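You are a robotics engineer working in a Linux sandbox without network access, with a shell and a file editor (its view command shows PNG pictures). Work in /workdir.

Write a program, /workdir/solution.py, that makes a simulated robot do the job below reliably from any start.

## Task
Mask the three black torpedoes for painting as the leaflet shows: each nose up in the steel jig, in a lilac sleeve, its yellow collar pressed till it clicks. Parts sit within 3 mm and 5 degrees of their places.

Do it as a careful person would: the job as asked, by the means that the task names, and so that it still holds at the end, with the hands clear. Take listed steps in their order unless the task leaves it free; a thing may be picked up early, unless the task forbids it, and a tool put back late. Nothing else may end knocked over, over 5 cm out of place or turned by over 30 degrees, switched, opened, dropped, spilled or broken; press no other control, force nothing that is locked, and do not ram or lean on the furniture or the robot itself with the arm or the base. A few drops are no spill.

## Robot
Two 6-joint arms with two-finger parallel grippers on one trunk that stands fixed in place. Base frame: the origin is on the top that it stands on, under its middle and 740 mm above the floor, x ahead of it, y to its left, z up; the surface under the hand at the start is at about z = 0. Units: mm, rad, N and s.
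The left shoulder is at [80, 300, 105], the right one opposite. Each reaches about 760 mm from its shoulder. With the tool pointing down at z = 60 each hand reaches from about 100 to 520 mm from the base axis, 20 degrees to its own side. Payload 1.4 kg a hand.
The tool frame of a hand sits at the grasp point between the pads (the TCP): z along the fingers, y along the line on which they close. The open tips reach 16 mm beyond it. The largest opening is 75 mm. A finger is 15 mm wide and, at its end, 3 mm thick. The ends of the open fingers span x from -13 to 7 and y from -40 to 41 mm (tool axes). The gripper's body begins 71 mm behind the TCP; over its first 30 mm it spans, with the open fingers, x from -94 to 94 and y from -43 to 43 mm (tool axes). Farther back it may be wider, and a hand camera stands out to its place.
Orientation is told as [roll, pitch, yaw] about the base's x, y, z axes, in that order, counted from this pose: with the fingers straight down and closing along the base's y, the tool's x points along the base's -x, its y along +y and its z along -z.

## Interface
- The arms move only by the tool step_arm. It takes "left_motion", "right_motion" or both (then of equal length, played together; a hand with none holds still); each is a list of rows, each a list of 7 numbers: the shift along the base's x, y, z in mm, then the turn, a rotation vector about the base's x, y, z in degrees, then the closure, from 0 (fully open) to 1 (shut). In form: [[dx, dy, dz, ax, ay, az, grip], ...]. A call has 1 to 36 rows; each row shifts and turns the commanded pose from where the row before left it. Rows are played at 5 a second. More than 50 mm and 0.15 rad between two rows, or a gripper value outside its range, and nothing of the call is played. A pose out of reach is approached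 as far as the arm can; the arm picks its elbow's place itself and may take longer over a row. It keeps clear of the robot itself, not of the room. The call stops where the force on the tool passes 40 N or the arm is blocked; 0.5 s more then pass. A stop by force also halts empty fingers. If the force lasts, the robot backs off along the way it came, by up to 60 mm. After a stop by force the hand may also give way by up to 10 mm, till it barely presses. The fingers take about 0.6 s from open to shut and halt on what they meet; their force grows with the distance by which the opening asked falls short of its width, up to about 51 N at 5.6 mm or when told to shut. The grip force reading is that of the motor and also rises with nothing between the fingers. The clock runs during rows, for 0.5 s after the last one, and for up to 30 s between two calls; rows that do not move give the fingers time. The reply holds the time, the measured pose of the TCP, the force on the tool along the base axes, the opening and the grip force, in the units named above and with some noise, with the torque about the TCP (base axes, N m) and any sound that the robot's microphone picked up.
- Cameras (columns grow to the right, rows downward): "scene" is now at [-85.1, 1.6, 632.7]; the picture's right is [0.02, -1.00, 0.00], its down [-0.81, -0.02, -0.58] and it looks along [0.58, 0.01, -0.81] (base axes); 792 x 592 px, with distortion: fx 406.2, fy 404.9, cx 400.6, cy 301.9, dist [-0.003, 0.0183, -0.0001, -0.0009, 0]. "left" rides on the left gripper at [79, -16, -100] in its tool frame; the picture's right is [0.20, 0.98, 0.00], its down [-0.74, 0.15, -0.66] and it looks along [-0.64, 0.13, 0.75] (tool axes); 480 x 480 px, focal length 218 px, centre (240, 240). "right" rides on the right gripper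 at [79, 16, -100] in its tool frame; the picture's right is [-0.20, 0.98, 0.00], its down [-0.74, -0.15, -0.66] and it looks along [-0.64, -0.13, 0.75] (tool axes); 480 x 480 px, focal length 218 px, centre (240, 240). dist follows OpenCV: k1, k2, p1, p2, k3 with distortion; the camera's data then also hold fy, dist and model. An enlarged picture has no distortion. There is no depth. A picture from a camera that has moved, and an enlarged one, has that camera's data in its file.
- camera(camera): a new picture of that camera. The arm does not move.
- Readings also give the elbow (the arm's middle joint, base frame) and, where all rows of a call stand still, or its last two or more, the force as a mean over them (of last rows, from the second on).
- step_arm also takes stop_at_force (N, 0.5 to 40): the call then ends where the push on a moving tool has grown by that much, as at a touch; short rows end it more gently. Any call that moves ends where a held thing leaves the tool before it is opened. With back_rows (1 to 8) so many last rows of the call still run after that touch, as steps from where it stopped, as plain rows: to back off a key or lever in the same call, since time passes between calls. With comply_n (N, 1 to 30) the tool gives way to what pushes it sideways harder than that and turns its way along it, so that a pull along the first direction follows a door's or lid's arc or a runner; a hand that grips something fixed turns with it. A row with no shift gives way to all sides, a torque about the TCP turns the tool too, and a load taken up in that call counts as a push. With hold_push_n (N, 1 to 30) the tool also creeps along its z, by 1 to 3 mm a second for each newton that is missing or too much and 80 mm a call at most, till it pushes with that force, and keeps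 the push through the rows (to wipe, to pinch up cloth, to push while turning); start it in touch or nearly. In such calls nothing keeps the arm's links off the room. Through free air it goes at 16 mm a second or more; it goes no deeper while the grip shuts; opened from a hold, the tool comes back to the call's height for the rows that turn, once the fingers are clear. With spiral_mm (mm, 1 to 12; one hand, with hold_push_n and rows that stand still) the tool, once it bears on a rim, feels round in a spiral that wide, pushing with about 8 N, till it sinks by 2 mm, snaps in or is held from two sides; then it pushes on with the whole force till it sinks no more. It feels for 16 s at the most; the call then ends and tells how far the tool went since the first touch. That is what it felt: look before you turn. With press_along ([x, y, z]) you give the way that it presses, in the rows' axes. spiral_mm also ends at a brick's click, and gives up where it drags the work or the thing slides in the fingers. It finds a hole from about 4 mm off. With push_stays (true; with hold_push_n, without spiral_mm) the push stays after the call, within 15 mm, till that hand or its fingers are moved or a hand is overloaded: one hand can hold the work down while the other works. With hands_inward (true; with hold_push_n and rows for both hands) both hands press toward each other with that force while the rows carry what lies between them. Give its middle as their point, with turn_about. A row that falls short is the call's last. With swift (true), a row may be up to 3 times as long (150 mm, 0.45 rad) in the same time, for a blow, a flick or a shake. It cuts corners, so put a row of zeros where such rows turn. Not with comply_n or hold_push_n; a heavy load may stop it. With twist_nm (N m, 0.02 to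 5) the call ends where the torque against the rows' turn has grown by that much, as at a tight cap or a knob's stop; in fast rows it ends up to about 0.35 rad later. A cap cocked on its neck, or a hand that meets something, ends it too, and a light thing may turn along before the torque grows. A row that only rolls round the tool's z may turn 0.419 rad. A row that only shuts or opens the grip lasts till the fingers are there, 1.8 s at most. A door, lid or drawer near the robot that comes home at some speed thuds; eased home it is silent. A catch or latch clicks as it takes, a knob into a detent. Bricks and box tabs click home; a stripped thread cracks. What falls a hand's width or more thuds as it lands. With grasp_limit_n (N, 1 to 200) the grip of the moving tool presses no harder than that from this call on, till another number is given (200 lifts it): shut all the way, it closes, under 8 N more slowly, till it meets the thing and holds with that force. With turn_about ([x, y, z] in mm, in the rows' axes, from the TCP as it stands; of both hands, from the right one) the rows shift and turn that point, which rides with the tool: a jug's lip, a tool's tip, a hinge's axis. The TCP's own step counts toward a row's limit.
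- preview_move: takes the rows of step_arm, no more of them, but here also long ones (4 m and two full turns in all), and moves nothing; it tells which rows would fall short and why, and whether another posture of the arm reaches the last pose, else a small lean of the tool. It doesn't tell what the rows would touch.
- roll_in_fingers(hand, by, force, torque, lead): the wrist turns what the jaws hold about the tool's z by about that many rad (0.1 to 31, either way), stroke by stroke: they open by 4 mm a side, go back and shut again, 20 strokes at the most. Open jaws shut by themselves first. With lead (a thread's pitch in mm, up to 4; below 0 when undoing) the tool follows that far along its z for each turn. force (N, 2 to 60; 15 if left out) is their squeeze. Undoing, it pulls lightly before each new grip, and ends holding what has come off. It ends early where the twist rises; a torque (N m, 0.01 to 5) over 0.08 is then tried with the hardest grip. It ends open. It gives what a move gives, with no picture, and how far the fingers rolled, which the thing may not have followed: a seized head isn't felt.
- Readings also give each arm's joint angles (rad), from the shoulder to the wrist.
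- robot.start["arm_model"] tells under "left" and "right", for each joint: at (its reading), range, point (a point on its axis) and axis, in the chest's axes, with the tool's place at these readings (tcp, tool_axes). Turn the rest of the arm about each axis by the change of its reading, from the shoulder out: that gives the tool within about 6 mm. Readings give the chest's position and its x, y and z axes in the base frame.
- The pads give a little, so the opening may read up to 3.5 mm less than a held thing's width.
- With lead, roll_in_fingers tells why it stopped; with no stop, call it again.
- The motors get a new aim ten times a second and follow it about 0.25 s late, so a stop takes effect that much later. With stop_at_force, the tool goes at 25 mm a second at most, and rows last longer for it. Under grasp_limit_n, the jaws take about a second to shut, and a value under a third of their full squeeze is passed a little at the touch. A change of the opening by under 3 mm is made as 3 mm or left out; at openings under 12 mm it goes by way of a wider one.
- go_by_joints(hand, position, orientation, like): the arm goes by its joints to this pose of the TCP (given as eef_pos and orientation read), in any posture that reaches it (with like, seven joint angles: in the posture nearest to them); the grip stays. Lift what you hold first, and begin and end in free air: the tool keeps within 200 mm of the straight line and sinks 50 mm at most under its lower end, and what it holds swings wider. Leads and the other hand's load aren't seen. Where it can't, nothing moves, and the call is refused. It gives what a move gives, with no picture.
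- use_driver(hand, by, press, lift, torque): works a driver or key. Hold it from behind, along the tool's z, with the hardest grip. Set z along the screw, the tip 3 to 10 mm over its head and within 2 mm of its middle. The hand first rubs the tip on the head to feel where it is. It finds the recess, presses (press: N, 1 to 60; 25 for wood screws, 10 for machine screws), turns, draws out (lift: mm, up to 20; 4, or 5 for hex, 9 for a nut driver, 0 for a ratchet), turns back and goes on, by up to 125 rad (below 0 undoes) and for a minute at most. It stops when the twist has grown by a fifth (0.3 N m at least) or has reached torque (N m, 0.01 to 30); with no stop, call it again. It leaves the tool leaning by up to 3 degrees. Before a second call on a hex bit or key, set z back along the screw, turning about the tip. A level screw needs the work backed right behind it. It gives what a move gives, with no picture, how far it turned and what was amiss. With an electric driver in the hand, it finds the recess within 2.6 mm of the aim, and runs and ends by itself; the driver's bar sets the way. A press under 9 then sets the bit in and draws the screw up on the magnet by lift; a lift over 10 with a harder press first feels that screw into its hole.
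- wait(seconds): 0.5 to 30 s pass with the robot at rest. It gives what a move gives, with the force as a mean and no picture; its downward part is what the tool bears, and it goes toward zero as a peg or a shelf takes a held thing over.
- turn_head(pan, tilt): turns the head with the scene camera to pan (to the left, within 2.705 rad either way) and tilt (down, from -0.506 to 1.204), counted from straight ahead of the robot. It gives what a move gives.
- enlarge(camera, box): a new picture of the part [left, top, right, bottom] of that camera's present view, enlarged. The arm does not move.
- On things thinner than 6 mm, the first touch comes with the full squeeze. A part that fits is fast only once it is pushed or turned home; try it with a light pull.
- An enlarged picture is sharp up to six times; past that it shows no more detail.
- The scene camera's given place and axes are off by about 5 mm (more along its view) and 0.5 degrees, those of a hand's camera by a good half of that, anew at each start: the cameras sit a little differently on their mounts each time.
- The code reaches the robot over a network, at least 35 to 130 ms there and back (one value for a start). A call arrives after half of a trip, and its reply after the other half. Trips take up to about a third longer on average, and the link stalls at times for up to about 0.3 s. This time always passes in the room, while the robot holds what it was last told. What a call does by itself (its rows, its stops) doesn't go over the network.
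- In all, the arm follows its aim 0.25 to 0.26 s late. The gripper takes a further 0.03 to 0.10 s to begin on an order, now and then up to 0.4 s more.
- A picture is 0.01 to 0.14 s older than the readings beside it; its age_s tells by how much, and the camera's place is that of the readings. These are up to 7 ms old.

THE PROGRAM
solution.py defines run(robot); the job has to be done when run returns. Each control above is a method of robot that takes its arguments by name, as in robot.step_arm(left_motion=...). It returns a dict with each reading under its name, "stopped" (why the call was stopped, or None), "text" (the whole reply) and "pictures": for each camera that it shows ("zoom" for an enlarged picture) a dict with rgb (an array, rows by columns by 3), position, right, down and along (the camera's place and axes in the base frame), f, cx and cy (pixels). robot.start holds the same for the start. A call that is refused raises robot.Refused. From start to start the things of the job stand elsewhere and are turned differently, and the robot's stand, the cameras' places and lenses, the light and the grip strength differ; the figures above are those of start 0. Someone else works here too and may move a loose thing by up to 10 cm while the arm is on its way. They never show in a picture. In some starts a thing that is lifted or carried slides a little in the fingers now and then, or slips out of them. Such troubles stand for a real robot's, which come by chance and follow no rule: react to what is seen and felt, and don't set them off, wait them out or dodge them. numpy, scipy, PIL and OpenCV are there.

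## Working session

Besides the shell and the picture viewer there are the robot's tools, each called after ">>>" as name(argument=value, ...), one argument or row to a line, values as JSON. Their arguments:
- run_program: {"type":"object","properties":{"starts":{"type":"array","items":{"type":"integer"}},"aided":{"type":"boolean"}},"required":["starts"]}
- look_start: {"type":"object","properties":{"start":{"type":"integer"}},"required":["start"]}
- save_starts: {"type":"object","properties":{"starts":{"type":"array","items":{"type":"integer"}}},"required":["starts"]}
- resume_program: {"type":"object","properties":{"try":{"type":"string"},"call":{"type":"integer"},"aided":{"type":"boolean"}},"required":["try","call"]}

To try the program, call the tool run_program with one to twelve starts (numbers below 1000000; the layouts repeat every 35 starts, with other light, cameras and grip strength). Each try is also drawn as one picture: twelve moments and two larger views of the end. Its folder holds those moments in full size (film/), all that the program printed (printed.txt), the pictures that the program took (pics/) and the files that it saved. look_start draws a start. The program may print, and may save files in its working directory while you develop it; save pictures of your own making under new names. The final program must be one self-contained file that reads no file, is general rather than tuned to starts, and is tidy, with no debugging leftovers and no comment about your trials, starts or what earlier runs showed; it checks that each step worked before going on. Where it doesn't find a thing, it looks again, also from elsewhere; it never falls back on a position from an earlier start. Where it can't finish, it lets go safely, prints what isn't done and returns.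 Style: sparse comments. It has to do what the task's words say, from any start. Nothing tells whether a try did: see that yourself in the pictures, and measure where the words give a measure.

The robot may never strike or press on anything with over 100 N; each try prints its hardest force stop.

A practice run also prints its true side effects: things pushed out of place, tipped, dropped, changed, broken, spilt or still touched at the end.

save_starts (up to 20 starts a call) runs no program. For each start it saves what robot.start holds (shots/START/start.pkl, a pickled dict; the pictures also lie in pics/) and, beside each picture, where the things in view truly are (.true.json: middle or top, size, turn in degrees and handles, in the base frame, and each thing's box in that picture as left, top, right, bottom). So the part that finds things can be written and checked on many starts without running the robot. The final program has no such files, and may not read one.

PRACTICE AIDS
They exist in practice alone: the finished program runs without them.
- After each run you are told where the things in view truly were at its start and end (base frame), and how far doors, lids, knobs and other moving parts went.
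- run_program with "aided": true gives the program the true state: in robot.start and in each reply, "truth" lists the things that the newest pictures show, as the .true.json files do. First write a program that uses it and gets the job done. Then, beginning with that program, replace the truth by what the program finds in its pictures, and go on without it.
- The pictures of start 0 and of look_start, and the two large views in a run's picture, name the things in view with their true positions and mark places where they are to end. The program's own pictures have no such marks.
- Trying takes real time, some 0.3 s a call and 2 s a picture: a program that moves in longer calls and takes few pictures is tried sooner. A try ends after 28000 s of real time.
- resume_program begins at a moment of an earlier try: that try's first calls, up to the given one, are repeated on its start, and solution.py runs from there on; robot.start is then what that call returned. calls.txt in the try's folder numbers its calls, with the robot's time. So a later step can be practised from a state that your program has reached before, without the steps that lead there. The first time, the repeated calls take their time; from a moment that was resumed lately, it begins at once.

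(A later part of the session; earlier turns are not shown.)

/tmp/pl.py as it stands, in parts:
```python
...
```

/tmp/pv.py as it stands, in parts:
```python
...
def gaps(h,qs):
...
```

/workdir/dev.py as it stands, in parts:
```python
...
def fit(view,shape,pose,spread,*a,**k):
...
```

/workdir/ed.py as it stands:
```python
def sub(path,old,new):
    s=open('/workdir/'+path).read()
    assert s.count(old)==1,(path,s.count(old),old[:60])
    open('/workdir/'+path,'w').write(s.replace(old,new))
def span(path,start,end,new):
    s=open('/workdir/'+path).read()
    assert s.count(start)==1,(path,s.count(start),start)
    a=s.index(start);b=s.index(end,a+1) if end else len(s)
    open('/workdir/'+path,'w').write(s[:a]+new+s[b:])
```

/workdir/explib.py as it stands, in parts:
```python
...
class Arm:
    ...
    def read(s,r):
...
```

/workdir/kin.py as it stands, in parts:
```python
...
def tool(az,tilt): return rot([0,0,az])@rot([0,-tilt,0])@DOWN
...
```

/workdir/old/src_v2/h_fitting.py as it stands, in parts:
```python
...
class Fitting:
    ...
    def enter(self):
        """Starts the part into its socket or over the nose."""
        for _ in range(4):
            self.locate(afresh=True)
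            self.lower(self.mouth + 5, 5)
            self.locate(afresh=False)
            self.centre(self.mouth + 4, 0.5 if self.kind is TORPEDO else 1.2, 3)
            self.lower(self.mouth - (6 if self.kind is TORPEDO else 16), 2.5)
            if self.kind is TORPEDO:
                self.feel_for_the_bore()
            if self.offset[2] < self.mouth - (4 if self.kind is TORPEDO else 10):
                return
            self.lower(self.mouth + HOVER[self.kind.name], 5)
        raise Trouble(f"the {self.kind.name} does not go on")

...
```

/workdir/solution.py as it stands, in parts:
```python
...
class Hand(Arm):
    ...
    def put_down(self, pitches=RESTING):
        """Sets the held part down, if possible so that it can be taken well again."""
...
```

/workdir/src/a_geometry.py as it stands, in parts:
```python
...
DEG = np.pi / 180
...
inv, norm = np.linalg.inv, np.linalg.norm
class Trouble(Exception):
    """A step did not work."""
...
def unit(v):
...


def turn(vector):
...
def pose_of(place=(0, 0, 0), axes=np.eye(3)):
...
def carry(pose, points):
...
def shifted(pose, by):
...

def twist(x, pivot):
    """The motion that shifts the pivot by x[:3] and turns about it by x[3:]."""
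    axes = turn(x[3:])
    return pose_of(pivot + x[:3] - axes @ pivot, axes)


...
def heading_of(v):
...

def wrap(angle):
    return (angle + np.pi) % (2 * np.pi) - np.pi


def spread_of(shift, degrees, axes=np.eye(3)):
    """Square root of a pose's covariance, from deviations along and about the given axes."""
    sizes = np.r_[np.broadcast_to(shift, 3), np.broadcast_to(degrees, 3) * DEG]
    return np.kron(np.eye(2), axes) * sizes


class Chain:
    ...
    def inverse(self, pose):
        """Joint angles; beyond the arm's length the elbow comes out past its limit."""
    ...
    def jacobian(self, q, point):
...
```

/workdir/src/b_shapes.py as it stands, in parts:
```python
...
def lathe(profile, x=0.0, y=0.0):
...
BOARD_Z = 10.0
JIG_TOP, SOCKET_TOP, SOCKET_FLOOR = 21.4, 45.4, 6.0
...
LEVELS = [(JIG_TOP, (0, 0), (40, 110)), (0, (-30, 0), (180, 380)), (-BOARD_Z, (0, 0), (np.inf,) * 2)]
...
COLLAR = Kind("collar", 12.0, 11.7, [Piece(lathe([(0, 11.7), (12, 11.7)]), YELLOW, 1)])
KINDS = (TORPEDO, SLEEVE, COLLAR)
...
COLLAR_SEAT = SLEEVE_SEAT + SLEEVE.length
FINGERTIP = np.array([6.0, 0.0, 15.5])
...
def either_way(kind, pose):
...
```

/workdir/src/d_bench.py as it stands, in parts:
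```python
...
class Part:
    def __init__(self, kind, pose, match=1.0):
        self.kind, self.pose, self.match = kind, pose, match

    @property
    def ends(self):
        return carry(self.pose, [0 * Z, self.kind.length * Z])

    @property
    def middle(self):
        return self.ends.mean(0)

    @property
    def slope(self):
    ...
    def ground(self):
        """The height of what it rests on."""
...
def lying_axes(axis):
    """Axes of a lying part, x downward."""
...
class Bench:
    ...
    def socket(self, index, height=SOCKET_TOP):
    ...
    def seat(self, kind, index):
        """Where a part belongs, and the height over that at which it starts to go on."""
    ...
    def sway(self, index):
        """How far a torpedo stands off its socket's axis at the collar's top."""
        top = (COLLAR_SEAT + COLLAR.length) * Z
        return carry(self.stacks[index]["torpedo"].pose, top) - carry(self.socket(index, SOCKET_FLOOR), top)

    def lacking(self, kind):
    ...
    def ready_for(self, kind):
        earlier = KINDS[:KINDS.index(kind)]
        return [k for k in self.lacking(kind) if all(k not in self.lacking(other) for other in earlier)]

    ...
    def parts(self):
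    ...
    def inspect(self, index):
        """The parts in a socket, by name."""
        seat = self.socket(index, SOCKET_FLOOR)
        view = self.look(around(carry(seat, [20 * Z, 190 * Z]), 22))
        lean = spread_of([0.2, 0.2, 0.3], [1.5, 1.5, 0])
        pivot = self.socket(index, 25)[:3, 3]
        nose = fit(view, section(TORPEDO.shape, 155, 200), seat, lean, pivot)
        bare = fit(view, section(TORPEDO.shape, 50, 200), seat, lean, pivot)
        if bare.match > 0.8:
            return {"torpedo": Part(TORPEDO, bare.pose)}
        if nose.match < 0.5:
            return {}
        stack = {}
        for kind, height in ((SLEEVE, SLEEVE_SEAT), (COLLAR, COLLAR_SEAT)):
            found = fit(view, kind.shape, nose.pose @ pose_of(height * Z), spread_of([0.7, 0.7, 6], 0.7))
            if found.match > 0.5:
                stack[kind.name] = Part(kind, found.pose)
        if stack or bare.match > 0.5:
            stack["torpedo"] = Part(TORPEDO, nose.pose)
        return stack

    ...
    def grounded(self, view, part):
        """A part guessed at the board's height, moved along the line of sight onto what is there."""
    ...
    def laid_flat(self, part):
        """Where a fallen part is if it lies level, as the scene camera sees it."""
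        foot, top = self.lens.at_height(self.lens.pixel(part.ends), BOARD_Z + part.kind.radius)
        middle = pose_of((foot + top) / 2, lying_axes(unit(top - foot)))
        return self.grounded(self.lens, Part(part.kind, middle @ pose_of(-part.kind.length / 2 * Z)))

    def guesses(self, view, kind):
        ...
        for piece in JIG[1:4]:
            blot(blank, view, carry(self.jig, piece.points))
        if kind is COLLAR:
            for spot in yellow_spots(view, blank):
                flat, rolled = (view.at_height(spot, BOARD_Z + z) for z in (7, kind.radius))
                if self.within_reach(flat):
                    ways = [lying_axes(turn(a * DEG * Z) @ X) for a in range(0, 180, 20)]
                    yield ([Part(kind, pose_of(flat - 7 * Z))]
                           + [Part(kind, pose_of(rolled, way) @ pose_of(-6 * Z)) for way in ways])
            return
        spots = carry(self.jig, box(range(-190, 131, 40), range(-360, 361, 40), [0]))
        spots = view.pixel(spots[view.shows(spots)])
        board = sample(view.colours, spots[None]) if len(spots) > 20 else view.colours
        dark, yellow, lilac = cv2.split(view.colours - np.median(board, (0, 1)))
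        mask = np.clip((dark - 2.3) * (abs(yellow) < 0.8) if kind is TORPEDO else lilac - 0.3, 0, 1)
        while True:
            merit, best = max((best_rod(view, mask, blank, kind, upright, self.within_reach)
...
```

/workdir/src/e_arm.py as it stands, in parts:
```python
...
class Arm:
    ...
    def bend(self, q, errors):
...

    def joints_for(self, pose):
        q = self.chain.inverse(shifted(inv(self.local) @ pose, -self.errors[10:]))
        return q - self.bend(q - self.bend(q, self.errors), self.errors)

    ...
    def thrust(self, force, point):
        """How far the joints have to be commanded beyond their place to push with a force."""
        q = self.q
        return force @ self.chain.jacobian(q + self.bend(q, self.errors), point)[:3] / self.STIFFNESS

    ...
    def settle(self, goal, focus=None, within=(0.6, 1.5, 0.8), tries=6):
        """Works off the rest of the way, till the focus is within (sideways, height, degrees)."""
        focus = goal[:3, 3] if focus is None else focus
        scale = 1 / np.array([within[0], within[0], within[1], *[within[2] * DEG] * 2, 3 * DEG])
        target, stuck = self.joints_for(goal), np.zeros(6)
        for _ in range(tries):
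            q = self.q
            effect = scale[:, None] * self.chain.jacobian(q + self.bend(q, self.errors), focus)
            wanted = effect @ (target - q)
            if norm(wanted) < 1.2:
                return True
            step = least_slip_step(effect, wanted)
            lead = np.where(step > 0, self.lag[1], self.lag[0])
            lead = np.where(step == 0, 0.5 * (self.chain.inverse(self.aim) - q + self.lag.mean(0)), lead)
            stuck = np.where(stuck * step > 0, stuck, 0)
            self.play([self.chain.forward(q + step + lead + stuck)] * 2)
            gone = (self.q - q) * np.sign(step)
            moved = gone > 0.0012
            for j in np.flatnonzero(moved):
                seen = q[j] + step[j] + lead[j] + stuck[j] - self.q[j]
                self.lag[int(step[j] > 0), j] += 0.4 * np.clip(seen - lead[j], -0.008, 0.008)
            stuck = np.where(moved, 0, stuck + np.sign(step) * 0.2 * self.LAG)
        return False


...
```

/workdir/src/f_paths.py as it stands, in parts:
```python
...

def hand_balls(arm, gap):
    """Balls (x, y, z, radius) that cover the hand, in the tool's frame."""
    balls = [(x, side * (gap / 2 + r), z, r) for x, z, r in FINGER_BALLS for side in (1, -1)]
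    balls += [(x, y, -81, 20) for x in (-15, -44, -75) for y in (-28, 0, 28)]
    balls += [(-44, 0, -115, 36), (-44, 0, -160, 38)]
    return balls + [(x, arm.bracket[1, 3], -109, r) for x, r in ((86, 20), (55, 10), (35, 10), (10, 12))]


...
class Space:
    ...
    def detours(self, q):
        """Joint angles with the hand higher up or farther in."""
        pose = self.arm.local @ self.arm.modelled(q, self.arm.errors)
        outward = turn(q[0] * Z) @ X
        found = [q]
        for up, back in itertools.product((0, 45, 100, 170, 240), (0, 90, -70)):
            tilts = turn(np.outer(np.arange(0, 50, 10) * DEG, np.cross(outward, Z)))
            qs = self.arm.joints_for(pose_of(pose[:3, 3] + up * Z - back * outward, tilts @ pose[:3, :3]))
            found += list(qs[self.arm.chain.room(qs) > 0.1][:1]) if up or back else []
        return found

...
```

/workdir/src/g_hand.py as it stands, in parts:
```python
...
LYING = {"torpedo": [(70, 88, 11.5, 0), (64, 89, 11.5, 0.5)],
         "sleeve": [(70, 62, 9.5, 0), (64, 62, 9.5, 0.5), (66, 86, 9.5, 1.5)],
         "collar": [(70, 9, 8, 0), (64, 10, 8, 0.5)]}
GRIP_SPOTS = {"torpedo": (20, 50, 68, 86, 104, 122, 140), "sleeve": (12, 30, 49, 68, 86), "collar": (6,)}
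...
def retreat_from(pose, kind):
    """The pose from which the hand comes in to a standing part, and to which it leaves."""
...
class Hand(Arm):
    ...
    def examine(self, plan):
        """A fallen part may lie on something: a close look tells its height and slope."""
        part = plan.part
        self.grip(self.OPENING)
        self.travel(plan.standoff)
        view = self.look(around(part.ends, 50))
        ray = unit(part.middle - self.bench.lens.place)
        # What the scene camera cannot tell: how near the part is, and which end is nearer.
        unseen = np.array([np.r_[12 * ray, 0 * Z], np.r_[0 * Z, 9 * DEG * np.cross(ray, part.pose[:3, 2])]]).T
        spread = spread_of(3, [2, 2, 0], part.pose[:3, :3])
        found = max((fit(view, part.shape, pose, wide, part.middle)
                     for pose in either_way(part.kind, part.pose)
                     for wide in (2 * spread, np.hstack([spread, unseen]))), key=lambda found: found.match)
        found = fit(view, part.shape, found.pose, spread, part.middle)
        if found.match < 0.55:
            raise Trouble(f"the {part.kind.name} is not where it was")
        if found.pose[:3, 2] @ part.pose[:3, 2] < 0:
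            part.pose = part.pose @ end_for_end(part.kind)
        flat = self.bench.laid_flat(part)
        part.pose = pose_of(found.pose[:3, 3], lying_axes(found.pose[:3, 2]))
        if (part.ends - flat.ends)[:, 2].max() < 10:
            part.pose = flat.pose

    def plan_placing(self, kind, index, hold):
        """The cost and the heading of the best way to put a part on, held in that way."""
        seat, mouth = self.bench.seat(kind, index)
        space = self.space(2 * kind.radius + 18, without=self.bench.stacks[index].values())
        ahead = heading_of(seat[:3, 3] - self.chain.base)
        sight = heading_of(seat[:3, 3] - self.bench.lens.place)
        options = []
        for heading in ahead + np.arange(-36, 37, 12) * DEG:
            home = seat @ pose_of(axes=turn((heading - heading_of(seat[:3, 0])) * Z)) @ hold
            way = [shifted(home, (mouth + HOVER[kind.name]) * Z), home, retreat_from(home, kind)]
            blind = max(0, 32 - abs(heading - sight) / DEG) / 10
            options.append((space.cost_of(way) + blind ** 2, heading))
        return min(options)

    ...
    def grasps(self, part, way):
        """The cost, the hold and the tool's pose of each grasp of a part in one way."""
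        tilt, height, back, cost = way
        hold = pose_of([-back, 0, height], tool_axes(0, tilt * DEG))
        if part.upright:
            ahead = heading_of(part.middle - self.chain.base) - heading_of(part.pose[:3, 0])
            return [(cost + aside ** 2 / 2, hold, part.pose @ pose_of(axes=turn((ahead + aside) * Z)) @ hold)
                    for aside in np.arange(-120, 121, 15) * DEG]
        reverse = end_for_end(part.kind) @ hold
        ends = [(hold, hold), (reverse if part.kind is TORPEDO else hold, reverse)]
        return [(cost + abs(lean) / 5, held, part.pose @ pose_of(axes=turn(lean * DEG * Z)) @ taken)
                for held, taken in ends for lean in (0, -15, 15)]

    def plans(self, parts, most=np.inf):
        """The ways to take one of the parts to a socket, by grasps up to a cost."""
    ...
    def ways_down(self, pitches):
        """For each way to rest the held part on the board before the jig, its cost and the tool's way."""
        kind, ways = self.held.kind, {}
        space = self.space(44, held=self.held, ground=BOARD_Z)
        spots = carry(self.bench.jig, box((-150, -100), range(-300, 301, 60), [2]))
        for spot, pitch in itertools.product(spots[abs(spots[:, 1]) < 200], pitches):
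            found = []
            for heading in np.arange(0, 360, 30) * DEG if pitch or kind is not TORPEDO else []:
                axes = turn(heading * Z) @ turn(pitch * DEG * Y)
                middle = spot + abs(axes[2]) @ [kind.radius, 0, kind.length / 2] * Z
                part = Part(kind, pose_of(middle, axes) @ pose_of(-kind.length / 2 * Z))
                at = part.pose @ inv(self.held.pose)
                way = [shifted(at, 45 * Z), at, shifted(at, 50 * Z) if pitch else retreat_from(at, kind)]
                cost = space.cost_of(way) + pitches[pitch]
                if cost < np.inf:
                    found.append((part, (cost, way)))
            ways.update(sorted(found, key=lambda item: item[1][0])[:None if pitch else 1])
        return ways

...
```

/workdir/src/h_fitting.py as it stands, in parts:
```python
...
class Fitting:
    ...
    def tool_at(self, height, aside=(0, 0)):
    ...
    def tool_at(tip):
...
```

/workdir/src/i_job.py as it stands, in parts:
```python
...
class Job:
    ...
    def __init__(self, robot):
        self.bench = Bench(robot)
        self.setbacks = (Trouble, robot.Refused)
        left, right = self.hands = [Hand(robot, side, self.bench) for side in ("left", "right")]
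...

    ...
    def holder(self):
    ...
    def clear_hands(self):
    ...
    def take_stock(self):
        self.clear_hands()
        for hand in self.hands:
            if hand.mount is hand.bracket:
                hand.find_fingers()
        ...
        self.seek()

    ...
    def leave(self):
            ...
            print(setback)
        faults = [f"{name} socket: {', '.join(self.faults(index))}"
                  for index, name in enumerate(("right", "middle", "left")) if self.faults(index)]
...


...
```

```bash
cd /workdir && python3 - <<'E'
from ed import *
span('src/i_job.py','''        try:
            self.clear_hands()
            if self.holder:''','''        faults = [f"{name} socket''','''        for _ in range(4):
            try:
                self.clear_hands()
                if not self.holder:
                    break
                self.holder.put_down()
            except self.setbacks as setback:
                print(setback)
''')
sub('src/i_job.py','(Trouble, robot.Refused)','(Trouble, robot.Refused, np.linalg.LinAlgError)')
E
cat > build.sh <<'E'
#!/bin/bash
cd /workdir
python3 -c "
import glob
open('solution.py','w').write('\n\n\n'.join(open(f).read().strip('\n') for f in sorted(glob.glob('src/*.py')))+'\n')"
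if [ "$1" != final ]; then cat dev.py $@ >> solution.py; fi; python3 -m py_compile solution.py
E
./build.sh final; awk 'length>105{print FILENAME":"FNR": "length}' src/*.py | wc -l; awk 'length>100' solution.py | wc -l; awk 'length>105{print FILENAME":"FNR": "$0}' src/*.py; python3 -m pyflakes solution.py 2>&1 | head; python3 - <<'E'
import ast,re,collections
s=open('/workdir/solution.py').read();t=ast.parse(s)
loads=collections.Counter(n.id for n in ast.walk(t) if isinstance(n,ast.Name) and isinstance(n.ctx,ast.Load))+collections.Counter(n.attr for n in ast.walk(t) if isinstance(n,ast.Attribute) and isinstance(n.ctx,ast.Load))
for n in ast.walk(t):
    name=n.name if isinstance(n,(ast.FunctionDef,ast.ClassDef)) else n.id if isinstance(n,ast.Name) and isinstance(n.ctx,ast.Store) else n.attr if isinstance(n,ast.Attribute) and isinstance(n.ctx,ast.Store) else None
    if name and not loads[name] and name not in('_','__init__','run'): print('unused',name,n.lineno)
for f in ast.walk(t):
    if isinstance(f,ast.FunctionDef):
        used={n.id for n in ast.walk(f) if isinstance(n,ast.Name) and isinstance(n.ctx,ast.Load)}
        for a in [a.arg for a in f.args.args]+[n.id for n in ast.walk(f) if isinstance(n,ast.Name) and isinstance(n.ctx,ast.Store)]:
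            if a not in used and a not in('_','self'): print('unused local',f.name,a)
import glob,numpy as np
for lim in (2,6,35):
    v=np.array([(float(a),float(b)) for f in glob.glob('/workdir/runs/0[12]*/dev.txt') for a,b in re.findall(r'grip \(0, %d\) gap ([\d.]+) N ([\d.]+)'%lim,open(f).read())])
    print(lim,len(v),np.percentile(v,[0,1,3,10,50,90,97,99,100],axis=0).round(1).T)
E
```

```text
11
39
src/d_bench.py:73:         return carry(self.stacks[index]["torpedo"].pose, top) - carry(self.socket(index, SOCKET_FLOOR), top)
src/d_bench.py:174:                 if part.match > 0.6 and all(norm(part.middle - p.middle) > 12 for p in self.parts + found):
src/d_bench.py:246:         boxes += [(self.jig @ pose_of([*middle, top - 50]), [*half, 50]) for top, middle, half in LEVELS[:2]]
src/f_paths.py:83:             qs = self.arm.joints_for(pose_of(pose[:3, 3] + up * Z - back * outward, tilts @ pose[:3, :3]))
src/f_paths.py:114:             rows += [a + (b - a) * share for share in np.interp(ticks, times, np.linspace(0, 1, len(qs)))]
src/g_hand.py:144:         unseen = np.array([np.r_[12 * ray, 0 * Z], np.r_[0 * Z, 9 * DEG * np.cross(ray, part.pose[:3, 2])]]).T
src/g_hand.py:148:                      for wide in (2 * spread, np.hstack([spread, unseen]))), key=lambda found: found.match)
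src/g_hand.py:187:             return [(cost + aside ** 2 / 2, hold, part.pose @ pose_of(axes=turn((ahead + aside) * Z)) @ hold)
src/g_hand.py:238:         """For each way to rest the held part on the board before the jig, its cost and the tool's way."""
src/h_fitting.py:85:         cost, heading = hand.plan_placing(COLLAR, index, pose_of(COLLAR.length * Z - axes @ FINGERTIP, axes))
src/i_job.py:58:             plan = min((plan for hand in self.hands for plan in hand.plans(parts)), key=cost, default=None)
python3.13: No module named pyflakes
unused wrap 88
2 197 [[ 0.  11.9 16.2 17.8 18.2 19.1 21.  23.1 23.5]
 [ 1.6  1.9  2.3  2.9  3.8  5.1  6.5 11.3 18.8]]
6 185 [[17.3 17.4 17.5 17.6 18.  18.5 18.7 18.8 18.8]
 [ 3.2  3.7  3.8  5.   7.6  9.5 10.2 10.4 10.7]]
35 226 [[13.4 13.4 13.5 13.6 13.9 14.  14.1 14.1 14.1]
 [29.5 29.8 30.1 30.5 32.1 35.3 36.4 36.7 37.2]]
```

```bash
cd /workdir && python3 - <<'E'
from ed import *
span('src/a_geometry.py','def wrap(angle):','def spread_of','')
E
awk 'length>100{print FILENAME":"FNR": "$0}' src/*.py
```

```text
src/b_shapes.py:22: LEVELS = [(JIG_TOP, (0, 0), (40, 110)), (0, (-30, 0), (180, 380)), (-BOARD_Z, (0, 0), (np.inf,) * 2)]
src/c_sight.py:100:     """Moves a pose, within its spread about the pivot, till the outline lies on the picture's edges.
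src/c_sight.py:163:     return (np.reshape(points, (-1, 1, 3)) + margin * np.vstack([np.eye(3), -np.eye(3)])).reshape(-1, 3)
src/d_bench.py:73:         return carry(self.stacks[index]["torpedo"].pose, top) - carry(self.socket(index, SOCKET_FLOOR), top)
src/d_bench.py:80:         return [k for k in self.lacking(kind) if all(k not in self.lacking(other) for other in earlier)]
src/d_bench.py:84:         return len(self.lacking(kind)) - sum(part.kind is kind for part in self.loose + self.in_hand)
src/d_bench.py:161:             found = fit(view, kind.shape, nose.pose @ pose_of(height * Z), spread_of([0.7, 0.7, 6], 0.7))
src/d_bench.py:174:                 if part.match > 0.6 and all(norm(part.middle - p.middle) > 12 for p in self.parts + found):
src/d_bench.py:194:         """A part guessed at the board's height, moved along the line of sight onto what is there."""
src/d_bench.py:207:         return self.grounded(self.lens, Part(part.kind, middle @ pose_of(-part.kind.length / 2 * Z)))
src/d_bench.py:246:         boxes += [(self.jig @ pose_of([*middle, top - 50]), [*half, 50]) for top, middle, half in LEVELS[:2]]
src/e_arm.py:102:         """Rows count from the commanded pose, which is unknown once one of them has fallen short."""
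src/e_arm.py:118:         return force @ self.chain.jacobian(q + self.bend(q, self.errors), point)[:3] / self.STIFFNESS
src/e_arm.py:126:         """Moves through joint angles, a set a row, leading each joint by the lag that it will have."""
src/e_arm.py:151:             lead = np.where(step == 0, 0.5 * (self.chain.inverse(self.aim) - q + self.lag.mean(0)), lead)
src/f_paths.py:4: FINGER_BALLS = np.array([(4, 12, 3), (-3, 12, 3), (3, 3, 4), (-11, 3, 4), (2, -10, 5), (-20, -10, 5),
src/f_paths.py:14:     return balls + [(x, arm.bracket[1, 3], -109, r) for x, r in ((86, 20), (55, 10), (35, 10), (10, 12))]
src/f_paths.py:30:     centres = [np.array(balls)[:, :3] @ motion[:, :3, :3].transpose(0, 2, 1) + motion[:, None, :3, 3]
src/f_paths.py:54:         gaps.append((norm(moving[:, :, None] - self.other[0], axis=-1) - self.other[1]).min(-1) - 20)
src/f_paths.py:55:         own = norm(centres[:, 12:, None] - centres[:, None, :6], axis=-1) - radii[:6] - radii[12:, None]
src/f_paths.py:68:         return (max(0, 25 - free) / 7) ** 2 + (max(0, 0.25 - room) / 0.12) ** 2 + np.max(qs[:, 4] ** 2)
src/f_paths.py:83:             qs = self.arm.joints_for(pose_of(pose[:3, 3] + up * Z - back * outward, tilts @ pose[:3, :3]))
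src/f_paths.py:100:         for i, k in sorted(np.ndindex(len(first), len(last)), key=lambda ik: out[ik[0]] + home[ik[1]]):
src/f_paths.py:114:             rows += [a + (b - a) * share for share in np.interp(ticks, times, np.linspace(0, 1, len(qs)))]
src/g_hand.py:17: GRIP_SPOTS = {"torpedo": (20, 50, 68, 86, 104, 122, 140), "sleeve": (12, 30, 49, 68, 86), "collar": (6,)}
src/g_hand.py:25:     """The good holds, and for a fallen part all those that only serve to get it out into the open."""
src/g_hand.py:29:     return LYING[kind.name] + [(tilt, height, 19 - kind.radius, 4 + abs(height - kind.length / 2) / 12)
src/g_hand.py:30:                                for tilt in (64, 75, 90, 110, 128) for height in GRIP_SPOTS[kind.name]]
src/g_hand.py:144:         unseen = np.array([np.r_[12 * ray, 0 * Z], np.r_[0 * Z, 9 * DEG * np.cross(ray, part.pose[:3, 2])]]).T
src/g_hand.py:148:                      for wide in (2 * spread, np.hstack([spread, unseen]))), key=lambda found: found.match)
src/g_hand.py:174:         """Cost and index; the farthest comes first, so that the hand need not reach over it later."""
src/g_hand.py:178:         return min(((self.plan_placing(kind, k, hold)[0] + 5 * rank, k) for rank, k in enumerate(order)),
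src/g_hand.py:187:             return [(cost + aside ** 2 / 2, hold, part.pose @ pose_of(axes=turn((ahead + aside) * Z)) @ hold)
src/g_hand.py:238:         """For each way to rest the held part on the board before the jig, its cost and the tool's way."""
src/g_hand.py:249:                 way = [shifted(at, 45 * Z), at, shifted(at, 50 * Z) if pitch else retreat_from(at, kind)]
src/g_hand.py:283:         fits = [fit(view, shape, self.pose @ self.held.pose, spread, tool[:3, 3]) for spread in spreads]
src/h_fitting.py:47:                 circle = [self.tool_at(self.mouth - 2, point[:2]) for point in lathe([(0, radius)])[::6]]
src/h_fitting.py:85:         cost, heading = hand.plan_placing(COLLAR, index, pose_of(COLLAR.length * Z - axes @ FINGERTIP, axes))
src/i_job.py:58:             plan = min((plan for hand in self.hands for plan in hand.plans(parts)), key=cost, default=None)
```

```bash
cd /workdir && cp -r src old/v025 && python3 - <<'E'
from ed import *
B,C,D,Ee,F,G,H,I=['src/'+n+'.py' for n in 'b_shapes c_sight d_bench e_arm f_paths g_hand h_fitting i_job'.split()]
sub(B,'(180, 380)), (-BOARD_Z, (0, 0), (np.inf,) * 2)]','(180, 380)),\n          (-BOARD_Z, (0, 0), (np.inf, np.inf))]')
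sub(C,"till the outline lies on the picture's edges.","till the outline lies on edges in view.")
sub(C,'''    return (np.reshape(points, (-1, 1, 3)) + margin * np.vstack([np.eye(3), -np.eye(3)])).reshape(-1, 3)''',
'''    offsets = margin * np.array([X, Y, Z, -X, -Y, -Z])
    return (np.reshape(points, (-1, 1, 3)) + offsets).reshape(-1, 3)''')
sub(D,'''        top = (COLLAR_SEAT + COLLAR.length) * Z
        return carry(self.stacks[index]["torpedo"].pose, top) - carry(self.socket(index, SOCKET_FLOOR), top)''',
'''        top, plumb = (COLLAR_SEAT + COLLAR.length) * Z, self.socket(index, SOCKET_FLOOR)
        return carry(self.stacks[index]["torpedo"].pose, top) - carry(plumb, top)''')
sub(D,'''        earlier = KINDS[:KINDS.index(kind)]
        return [k for k in self.lacking(kind) if all(k not in self.lacking(other) for other in earlier)]''',
'''        behind = {k for earlier in KINDS[:KINDS.index(kind)] for k in self.lacking(earlier)}
        return [k for k in self.lacking(kind) if k not in behind]''')
sub(D,'''        return len(self.lacking(kind)) - sum(part.kind is kind for part in self.loose + self.in_hand)''',
'''        known = sum(part.kind is kind for part in self.loose + self.in_hand)
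        return len(self.lacking(kind)) - known''')
sub(D,'''        stack = {}
''','''        stack, play = {}, spread_of([0.7, 0.7, 6], 0.7)
''')
sub(D,'nose.pose @ pose_of(height * Z), spread_of([0.7, 0.7, 6], 0.7))','nose.pose @ pose_of(height * Z), play)')
sub(D,'''                if part.match > 0.6 and all(norm(part.middle - p.middle) > 12 for p in self.parts + found):''',
'''                new = all(norm(part.middle - other.middle) > 12 for other in self.parts + found)
                if new and part.match > 0.6:''')
sub(D,"moved along the line of sight onto what is there.","moved along the line of sight onto its ground.")
sub(D,'''        middle = pose_of((foot + top) / 2, lying_axes(unit(top - foot)))
        return self.grounded(self.lens, Part(part.kind, middle @ pose_of(-part.kind.length / 2 * Z)))''',
'''        flat = Part.centred(part.kind, (foot + top) / 2, lying_axes(unit(top - foot)))
        return self.grounded(self.lens, flat)''')
sub(D,'''    @property
    def ends(self):''','''    @classmethod
    def centred(cls, kind, middle, axes):
        return cls(kind, pose_of(middle, axes) @ pose_of(-kind.length / 2 * Z))

    @property
    def ends(self):''')
sub(D,'[Part(kind, pose_of(rolled, way) @ pose_of(-6 * Z)) for way in ways]','[Part.centred(kind, rolled, way) for way in ways]')
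sub(G,'Part(kind, pose_of(middle, axes) @ pose_of(-kind.length / 2 * Z))','Part.centred(kind, middle, axes)')
sub(D,'[*half, 50]) for top, middle, half in LEVELS[:2]]','[*half, 50])\n                  for top, middle, half in LEVELS[:2]]')
sub(Ee,'once one of them has fallen short.','once one has fallen short.')
sub(Ee,'''        q = self.q
        return force @ self.chain.jacobian(q + self.bend(q, self.errors), point)[:3] / self.STIFFNESS''',
'''        return force @ self.jacobian(point)[:3] / self.STIFFNESS''')
sub(Ee,'self.chain.jacobian(q + self.bend(q, self.errors), focus)','self.jacobian(focus)')
sub(Ee,'''    def joints_for(self, pose):''','''    def jacobian(self, point):
        return self.chain.jacobian(self.q + self.bend(self.q, self.errors), point)

    def joints_for(self, pose):''')
sub(Ee,'by the lag that it will have.','by its expected lag.')
sub(Ee,'''            lead = np.where(step > 0, self.lag[1], self.lag[0])
            lead = np.where(step == 0, 0.5 * (self.chain.inverse(self.aim) - q + self.lag.mean(0)), lead)''',
'''            eased = 0.5 * (self.chain.inverse(self.aim) - q + self.lag.mean(0))
            lead = np.where(step == 0, eased, np.where(step > 0, self.lag[1], self.lag[0]))''')
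span(F,'FINGER_BALLS = np','\n\ndef hand_balls','''FINGER_BALLS = [(4, 12, 3), (-3, 12, 3), (3, 3, 4), (-11, 3, 4), (2, -10, 5), (-20, -10, 5),
                (0, -24, 7), (-32, -24, 7), (-2, -39, 10), (-25, -40, 10), (-48, -41, 9),
                (-6, -55, 13), (-35, -56, 13), (-62, -57, 11), (-85, -62, 11)]
''')
sub(F,'''    return balls + [(x, arm.bracket[1, 3], -109, r) for x, r in ((86, 20), (55, 10), (35, 10), (10, 12))]''',
'''    camera_and_stalk = (86, 20), (55, 10), (35, 10), (10, 12)
    return balls + [(x, arm.bracket[1, 3], -109, r) for x, r in camera_and_stalk]''')
sub(F,'''    centres = [np.array(balls)[:, :3] @ motion[:, :3, :3].transpose(0, 2, 1) + motion[:, None, :3, 3]''',
'''    centres = [np.array(balls)[:, :3] @ motion[:, :3, :3].swapaxes(1, 2) + motion[:, None, :3, 3]''')
sub(F,'''        gaps.append((norm(moving[:, :, None] - self.other[0], axis=-1) - self.other[1]).min(-1) - 20)
        own = norm(centres[:, 12:, None] - centres[:, None, :6], axis=-1) - radii[:6] - radii[12:, None]
        return np.minimum((np.min(gaps, 0) - radii[6:]).min(1), own.min((1, 2)) - 5)''',
'''        other = norm(moving[:, :, None] - self.other[0], axis=-1) - self.other[1]
        gaps.append(other.min(-1) - 20)
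        own = (norm(centres[:, 12:, None] - centres[:, None, :6], axis=-1) - radii[:6]).min(-1) - 5
        return np.minimum((np.min(gaps, 0) - radii[6:]).min(1), (own - radii[12:]).min(1))''')
sub(F,'''        return (max(0, 25 - free) / 7) ** 2 + (max(0, 0.25 - room) / 0.12) ** 2 + np.max(qs[:, 4] ** 2)''',
'''        cramped, strained = max(0, 25 - free) / 7, max(0, 0.25 - room) / 0.12
        return cramped ** 2 + strained ** 2 + np.max(qs[:, 4] ** 2)''')
sub(F,'''        found = [q]
''','''        tilted = turn(np.outer(np.arange(0, 50, 10) * DEG, np.cross(outward, Z))) @ pose[:3, :3]
        found = [q]
''')
sub(F,'''            tilts = turn(np.outer(np.arange(0, 50, 10) * DEG, np.cross(outward, Z)))
            qs = self.arm.joints_for(pose_of(pose[:3, 3] + up * Z - back * outward, tilts @ pose[:3, :3]))''',
'''            qs = self.arm.joints_for(pose_of(pose[:3, 3] + up * Z - back * outward, tilted))''')
sub(F,'''        for i, k in sorted(np.ndindex(len(first), len(last)), key=lambda ik: out[ik[0]] + home[ik[1]]):''',
'''        pairs = np.ndindex(len(first), len(last))
        for i, k in sorted(pairs, key=lambda pair: out[pair[0]] + home[pair[1]]):''')
sub(F,'''            rows += [a + (b - a) * share for share in np.interp(ticks, times, np.linspace(0, 1, len(qs)))]''',
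'''            rows += list(a + np.outer(np.interp(ticks, times, np.linspace(0, 1, len(qs))), b - a))''')
sub(G,'(12, 30, 49, 68, 86), "collar": (6,)}','(12, 30, 49, 68, 86),\n              "collar": (6,)}')
sub(G,'and for a fallen part all those that only serve to get it out into the open.','and for a fallen part those that only serve to get it into the open.')
sub(G,'''    return LYING[kind.name] + [(tilt, height, 19 - kind.radius, 4 + abs(height - kind.length / 2) / 12)
                               for tilt in (64, 75, 90, 110, 128) for height in GRIP_SPOTS[kind.name]]''',
'''    awkward = [(tilt, height, 19 - kind.radius, 4 + abs(height - kind.length / 2) / 12)
               for tilt in (64, 75, 90, 110, 128) for height in GRIP_SPOTS[kind.name]]
    return LYING[kind.name] + awkward''')
span(G,'        unseen = np.array(','        found = fit(view, part.shape, found.pose, spread','''        unseen = np.column_stack([np.r_[12 * ray, 0 * Z],
                                  np.r_[0 * Z, 9 * DEG * np.cross(ray, part.pose[:3, 2])]])
        spread = spread_of(3, [2, 2, 0], part.pose[:3, :3])
        fits = [fit(view, part.shape, pose, wide, part.middle)
                for pose in either_way(part.kind, part.pose)
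                for wide in (2 * spread, np.hstack([spread, unseen]))]
        found = max(fits, key=lambda candidate: candidate.match)
''')
sub(G,'the farthest comes first, so that the hand need not reach over it later.','the farthest comes first, so that no hand has to reach over a part.')
sub(G,'''        return min(((self.plan_placing(kind, k, hold)[0] + 5 * rank, k) for rank, k in enumerate(order)),
                   default=(np.inf, None))''','''        return min(((self.plan_placing(kind, k, hold)[0] + 5 * rank, k)
                    for rank, k in enumerate(order)), default=(np.inf, None))''')
sub(G,'''            return [(cost + aside ** 2 / 2, hold, part.pose @ pose_of(axes=turn((ahead + aside) * Z)) @ hold)
''','''            return [(cost + aside ** 2 / 2, hold, part.pose @ spun(ahead + aside) @ hold)
''')
sub(G,'part.pose @ pose_of(axes=turn(lean * DEG * Z)) @ taken','part.pose @ spun(lean * DEG) @ taken')
sub(G,'seat @ pose_of(axes=turn((heading - heading_of(seat[:3, 0])) * Z)) @ hold','seat @ spun(heading - heading_of(seat[:3, 0])) @ hold')
sub('src/a_geometry.py','''def twist(x, pivot):''','''def spun(angle):
    return pose_of(axes=turn(angle * Z))


def twist(x, pivot):''')
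sub(G,"on the board before the jig, its cost and the tool's way.","before the jig, its cost and the tool's way.")
sub(G,'''                way = [shifted(at, 45 * Z), at, shifted(at, 50 * Z) if pitch else retreat_from(at, kind)]''',
'''                away = shifted(at, 50 * Z) if pitch else retreat_from(at, kind)
                way = [shifted(at, 45 * Z), at, away]''')
sub(G,'''        fits = [fit(view, shape, self.pose @ self.held.pose, spread, tool[:3, 3]) for spread in spreads]''',
'''        expected = self.pose @ self.held.pose
        fits = [fit(view, shape, expected, spread, tool[:3, 3]) for spread in spreads]''')
sub(H,'''[self.tool_at(self.mouth - 2, point[:2]) for point in lathe([(0, radius)])[::6]]''','''[self.tool_at(self.mouth - 2, xy) for xy in lathe([(0, radius)])[::6, :2]]''')
sub(H,'''        cost, heading = hand.plan_placing(COLLAR, index, pose_of(COLLAR.length * Z - axes @ FINGERTIP, axes))''',
'''        on_top = pose_of(COLLAR.length * Z - axes @ FINGERTIP, axes)
        cost, heading = hand.plan_placing(COLLAR, index, on_top)''')
sub(I,'''            plan = min((plan for hand in self.hands for plan in hand.plans(parts)), key=cost, default=None)
            if plan is None:
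                raise Trouble(f"no {parts[0].kind.name} is within reach")
''','''            plans = [plan for hand in self.hands for plan in hand.plans(parts)]
            if not plans:
                raise Trouble(f"no {parts[0].kind.name} is within reach")
            plan = min(plans, key=cost)
''')
E
awk 'length>100{print FILENAME":"FNR": "$0}' src/*.py; python3 /tmp/pl.py | head -3; ./build.sh
```

```text
[ 143.4  -203.81   15.94] 18 [('l', 19.6, 52, -81), ('l', 45.3, 36, -126), ('l', 45.5, 44, -141), ('r', 45.8, 0, 4), ('l', 46.5, 44, -126), ('l', 47.3, 44, -111), ('l', 48.0, 44, -96)]
[ 137.4  -203.81   15.94] 11 [('l', 47.3, 44, -141), ('r', 47.8, 0, 6), ('l', 48.6, 36, -126), ('l', 50.0, 44, -126), ('l', 50.0, 36, -111), ('l', 51.3, 44, -156), ('l', 51.4, 44, -111)]
[ 137.4  -213.81   15.94] 4 [('l', 49.7, 44, -141), ('l', 50.0, 44, -126), ('l', 51.4, 44, -111), ('l', 52.4, 44, -96)]
```

>>> run_program(
  starts=[82,83],
)

```text
start 82: the program ran to its end; ended at 531 s after 391 calls; force stops 0; side effects: none; picture: runs/026_start82/film.png
truly, at the start (base frame, mm): primed torpedo middle [407.0, 80.0, 94.0], turned -90.0 degrees; lilac masking sleeve middle [437.0, -300.0, 59.0], turned -90.0 degrees; primed torpedo middle [372.0, 135.0, 94.0], turned -90.0 degrees; lilac masking sleeve middle [402.0, -355.0, 59.0], turned -90.0 degrees; primed torpedo middle [337.0, 190.0, 94.0], turned -90.0 degrees; lilac masking sleeve middle [367.0, -410.0, 59.0], turned -90.0 degrees; yellow masking collar middle [251.0, -5.0, 16.0], turned -68.0 degrees; yellow masking collar middle [247.0, -71.0, 16.0], turned -133.0 degrees; yellow masking collar middle [191.0, -201.0, 16.0], turned 49.0 degrees; spray jig middle [387.0, -110.0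, 33.0], turned -90.0 degrees; masking board middle [357.0, -110.0, 28.0], turned -90.0 degrees; leaflet middle [648.0, -129.0, 133.0], turned -89.0 degrees
truly, at the end (base frame, mm): primed torpedo middle [387.0, -45.0, 100.0], turned -115.0 degrees; lilac masking sleeve middle [387.0, -175.0, 105.0], turned -69.0 degrees; primed torpedo middle [387.0, -110.0, 100.0], turned -126.0 degrees; lilac masking sleeve middle [387.0, -110.0, 105.0], turned -62.0 degrees; primed torpedo middle [387.0, -175.0, 100.0], turned -129.0 degrees; lilac masking sleeve middle [387.0, -45.0, 105.0], turned -58.0 degrees; yellow masking collar middle [387.0, -45.0, 160.0], turned -62.0 degrees; yellow masking collar middle [387.0, -110.0, 160.0], turned -147.0 degrees; yellow masking collar middle [387.0, -175.0, 160.0], turned 78.0 degrees; blue tray middle [247.0, 635.0, 13.0], turned -90.0 degrees; spray jig middle [387.0, -110.0, 33.0], turned -90.0 degrees; masking board middle [357.0, -110.0, 28.0], turned -90.0 degrees
All three torpedoes are masked.

start 83: the program ran to its end; ended at 581 s after 426 calls; force stops 0; side effects: none; picture: runs/026_start83/film.png
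truly, at the start (base frame, mm): primed torpedo middle [357.0, 130.0, 94.0], turned -90.0 degrees; lilac masking sleeve middle [387.0, -250.0, 59.0], turned -90.0 degrees; primed torpedo middle [322.0, 185.0, 94.0], turned -90.0 degrees; lilac masking sleeve middle [352.0, -305.0, 59.0], turned -90.0 degrees; primed torpedo middle [287.0, 240.0, 94.0], turned -105.0 degrees; lilac masking sleeve middle [317.0, -360.0, 59.0], turned -90.0 degrees; yellow masking collar middle [183.0, 146.0, 16.0], turned 121.0 degrees; yellow masking collar middle [209.0, -187.0, 16.0], turned 57.0 degrees; yellow masking collar middle [223.0, -1.0, 16.0], turned 139.0 degrees; spray jig middle [337.0, -60.0, 33.0], turned -90.0 degrees; masking board middle [307.0, -60.0, 28.0], turned -90.0 degrees; leaflet middle [592.0, -60.0, 133.0], turned -90.0 degrees
truly, at the end (base frame, mm): primed torpedo middle [337.0, 5.0, 100.0], turned -106.0 degrees; lilac masking sleeve middle [337.0, -125.0, 105.0], turned -68.0 degrees; primed torpedo middle [337.0, -60.0, 100.0], turned -113.0 degrees; lilac masking sleeve middle [337.0, -60.0, 105.0], turned -90.0 degrees; primed torpedo middle [338.0, -125.0, 100.0], turned -134.0 degrees; lilac masking sleeve middle [337.0, 5.0, 105.0], turned -86.0 degrees; yellow masking collar middle [337.0, 5.0, 160.0], turned 95.0 degrees; yellow masking collar middle [338.0, -125.0, 160.0], turned 82.0 degrees; yellow masking collar middle [337.0, -60.0, 160.0], turned 112.0 degrees
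All three torpedoes are masked.
```

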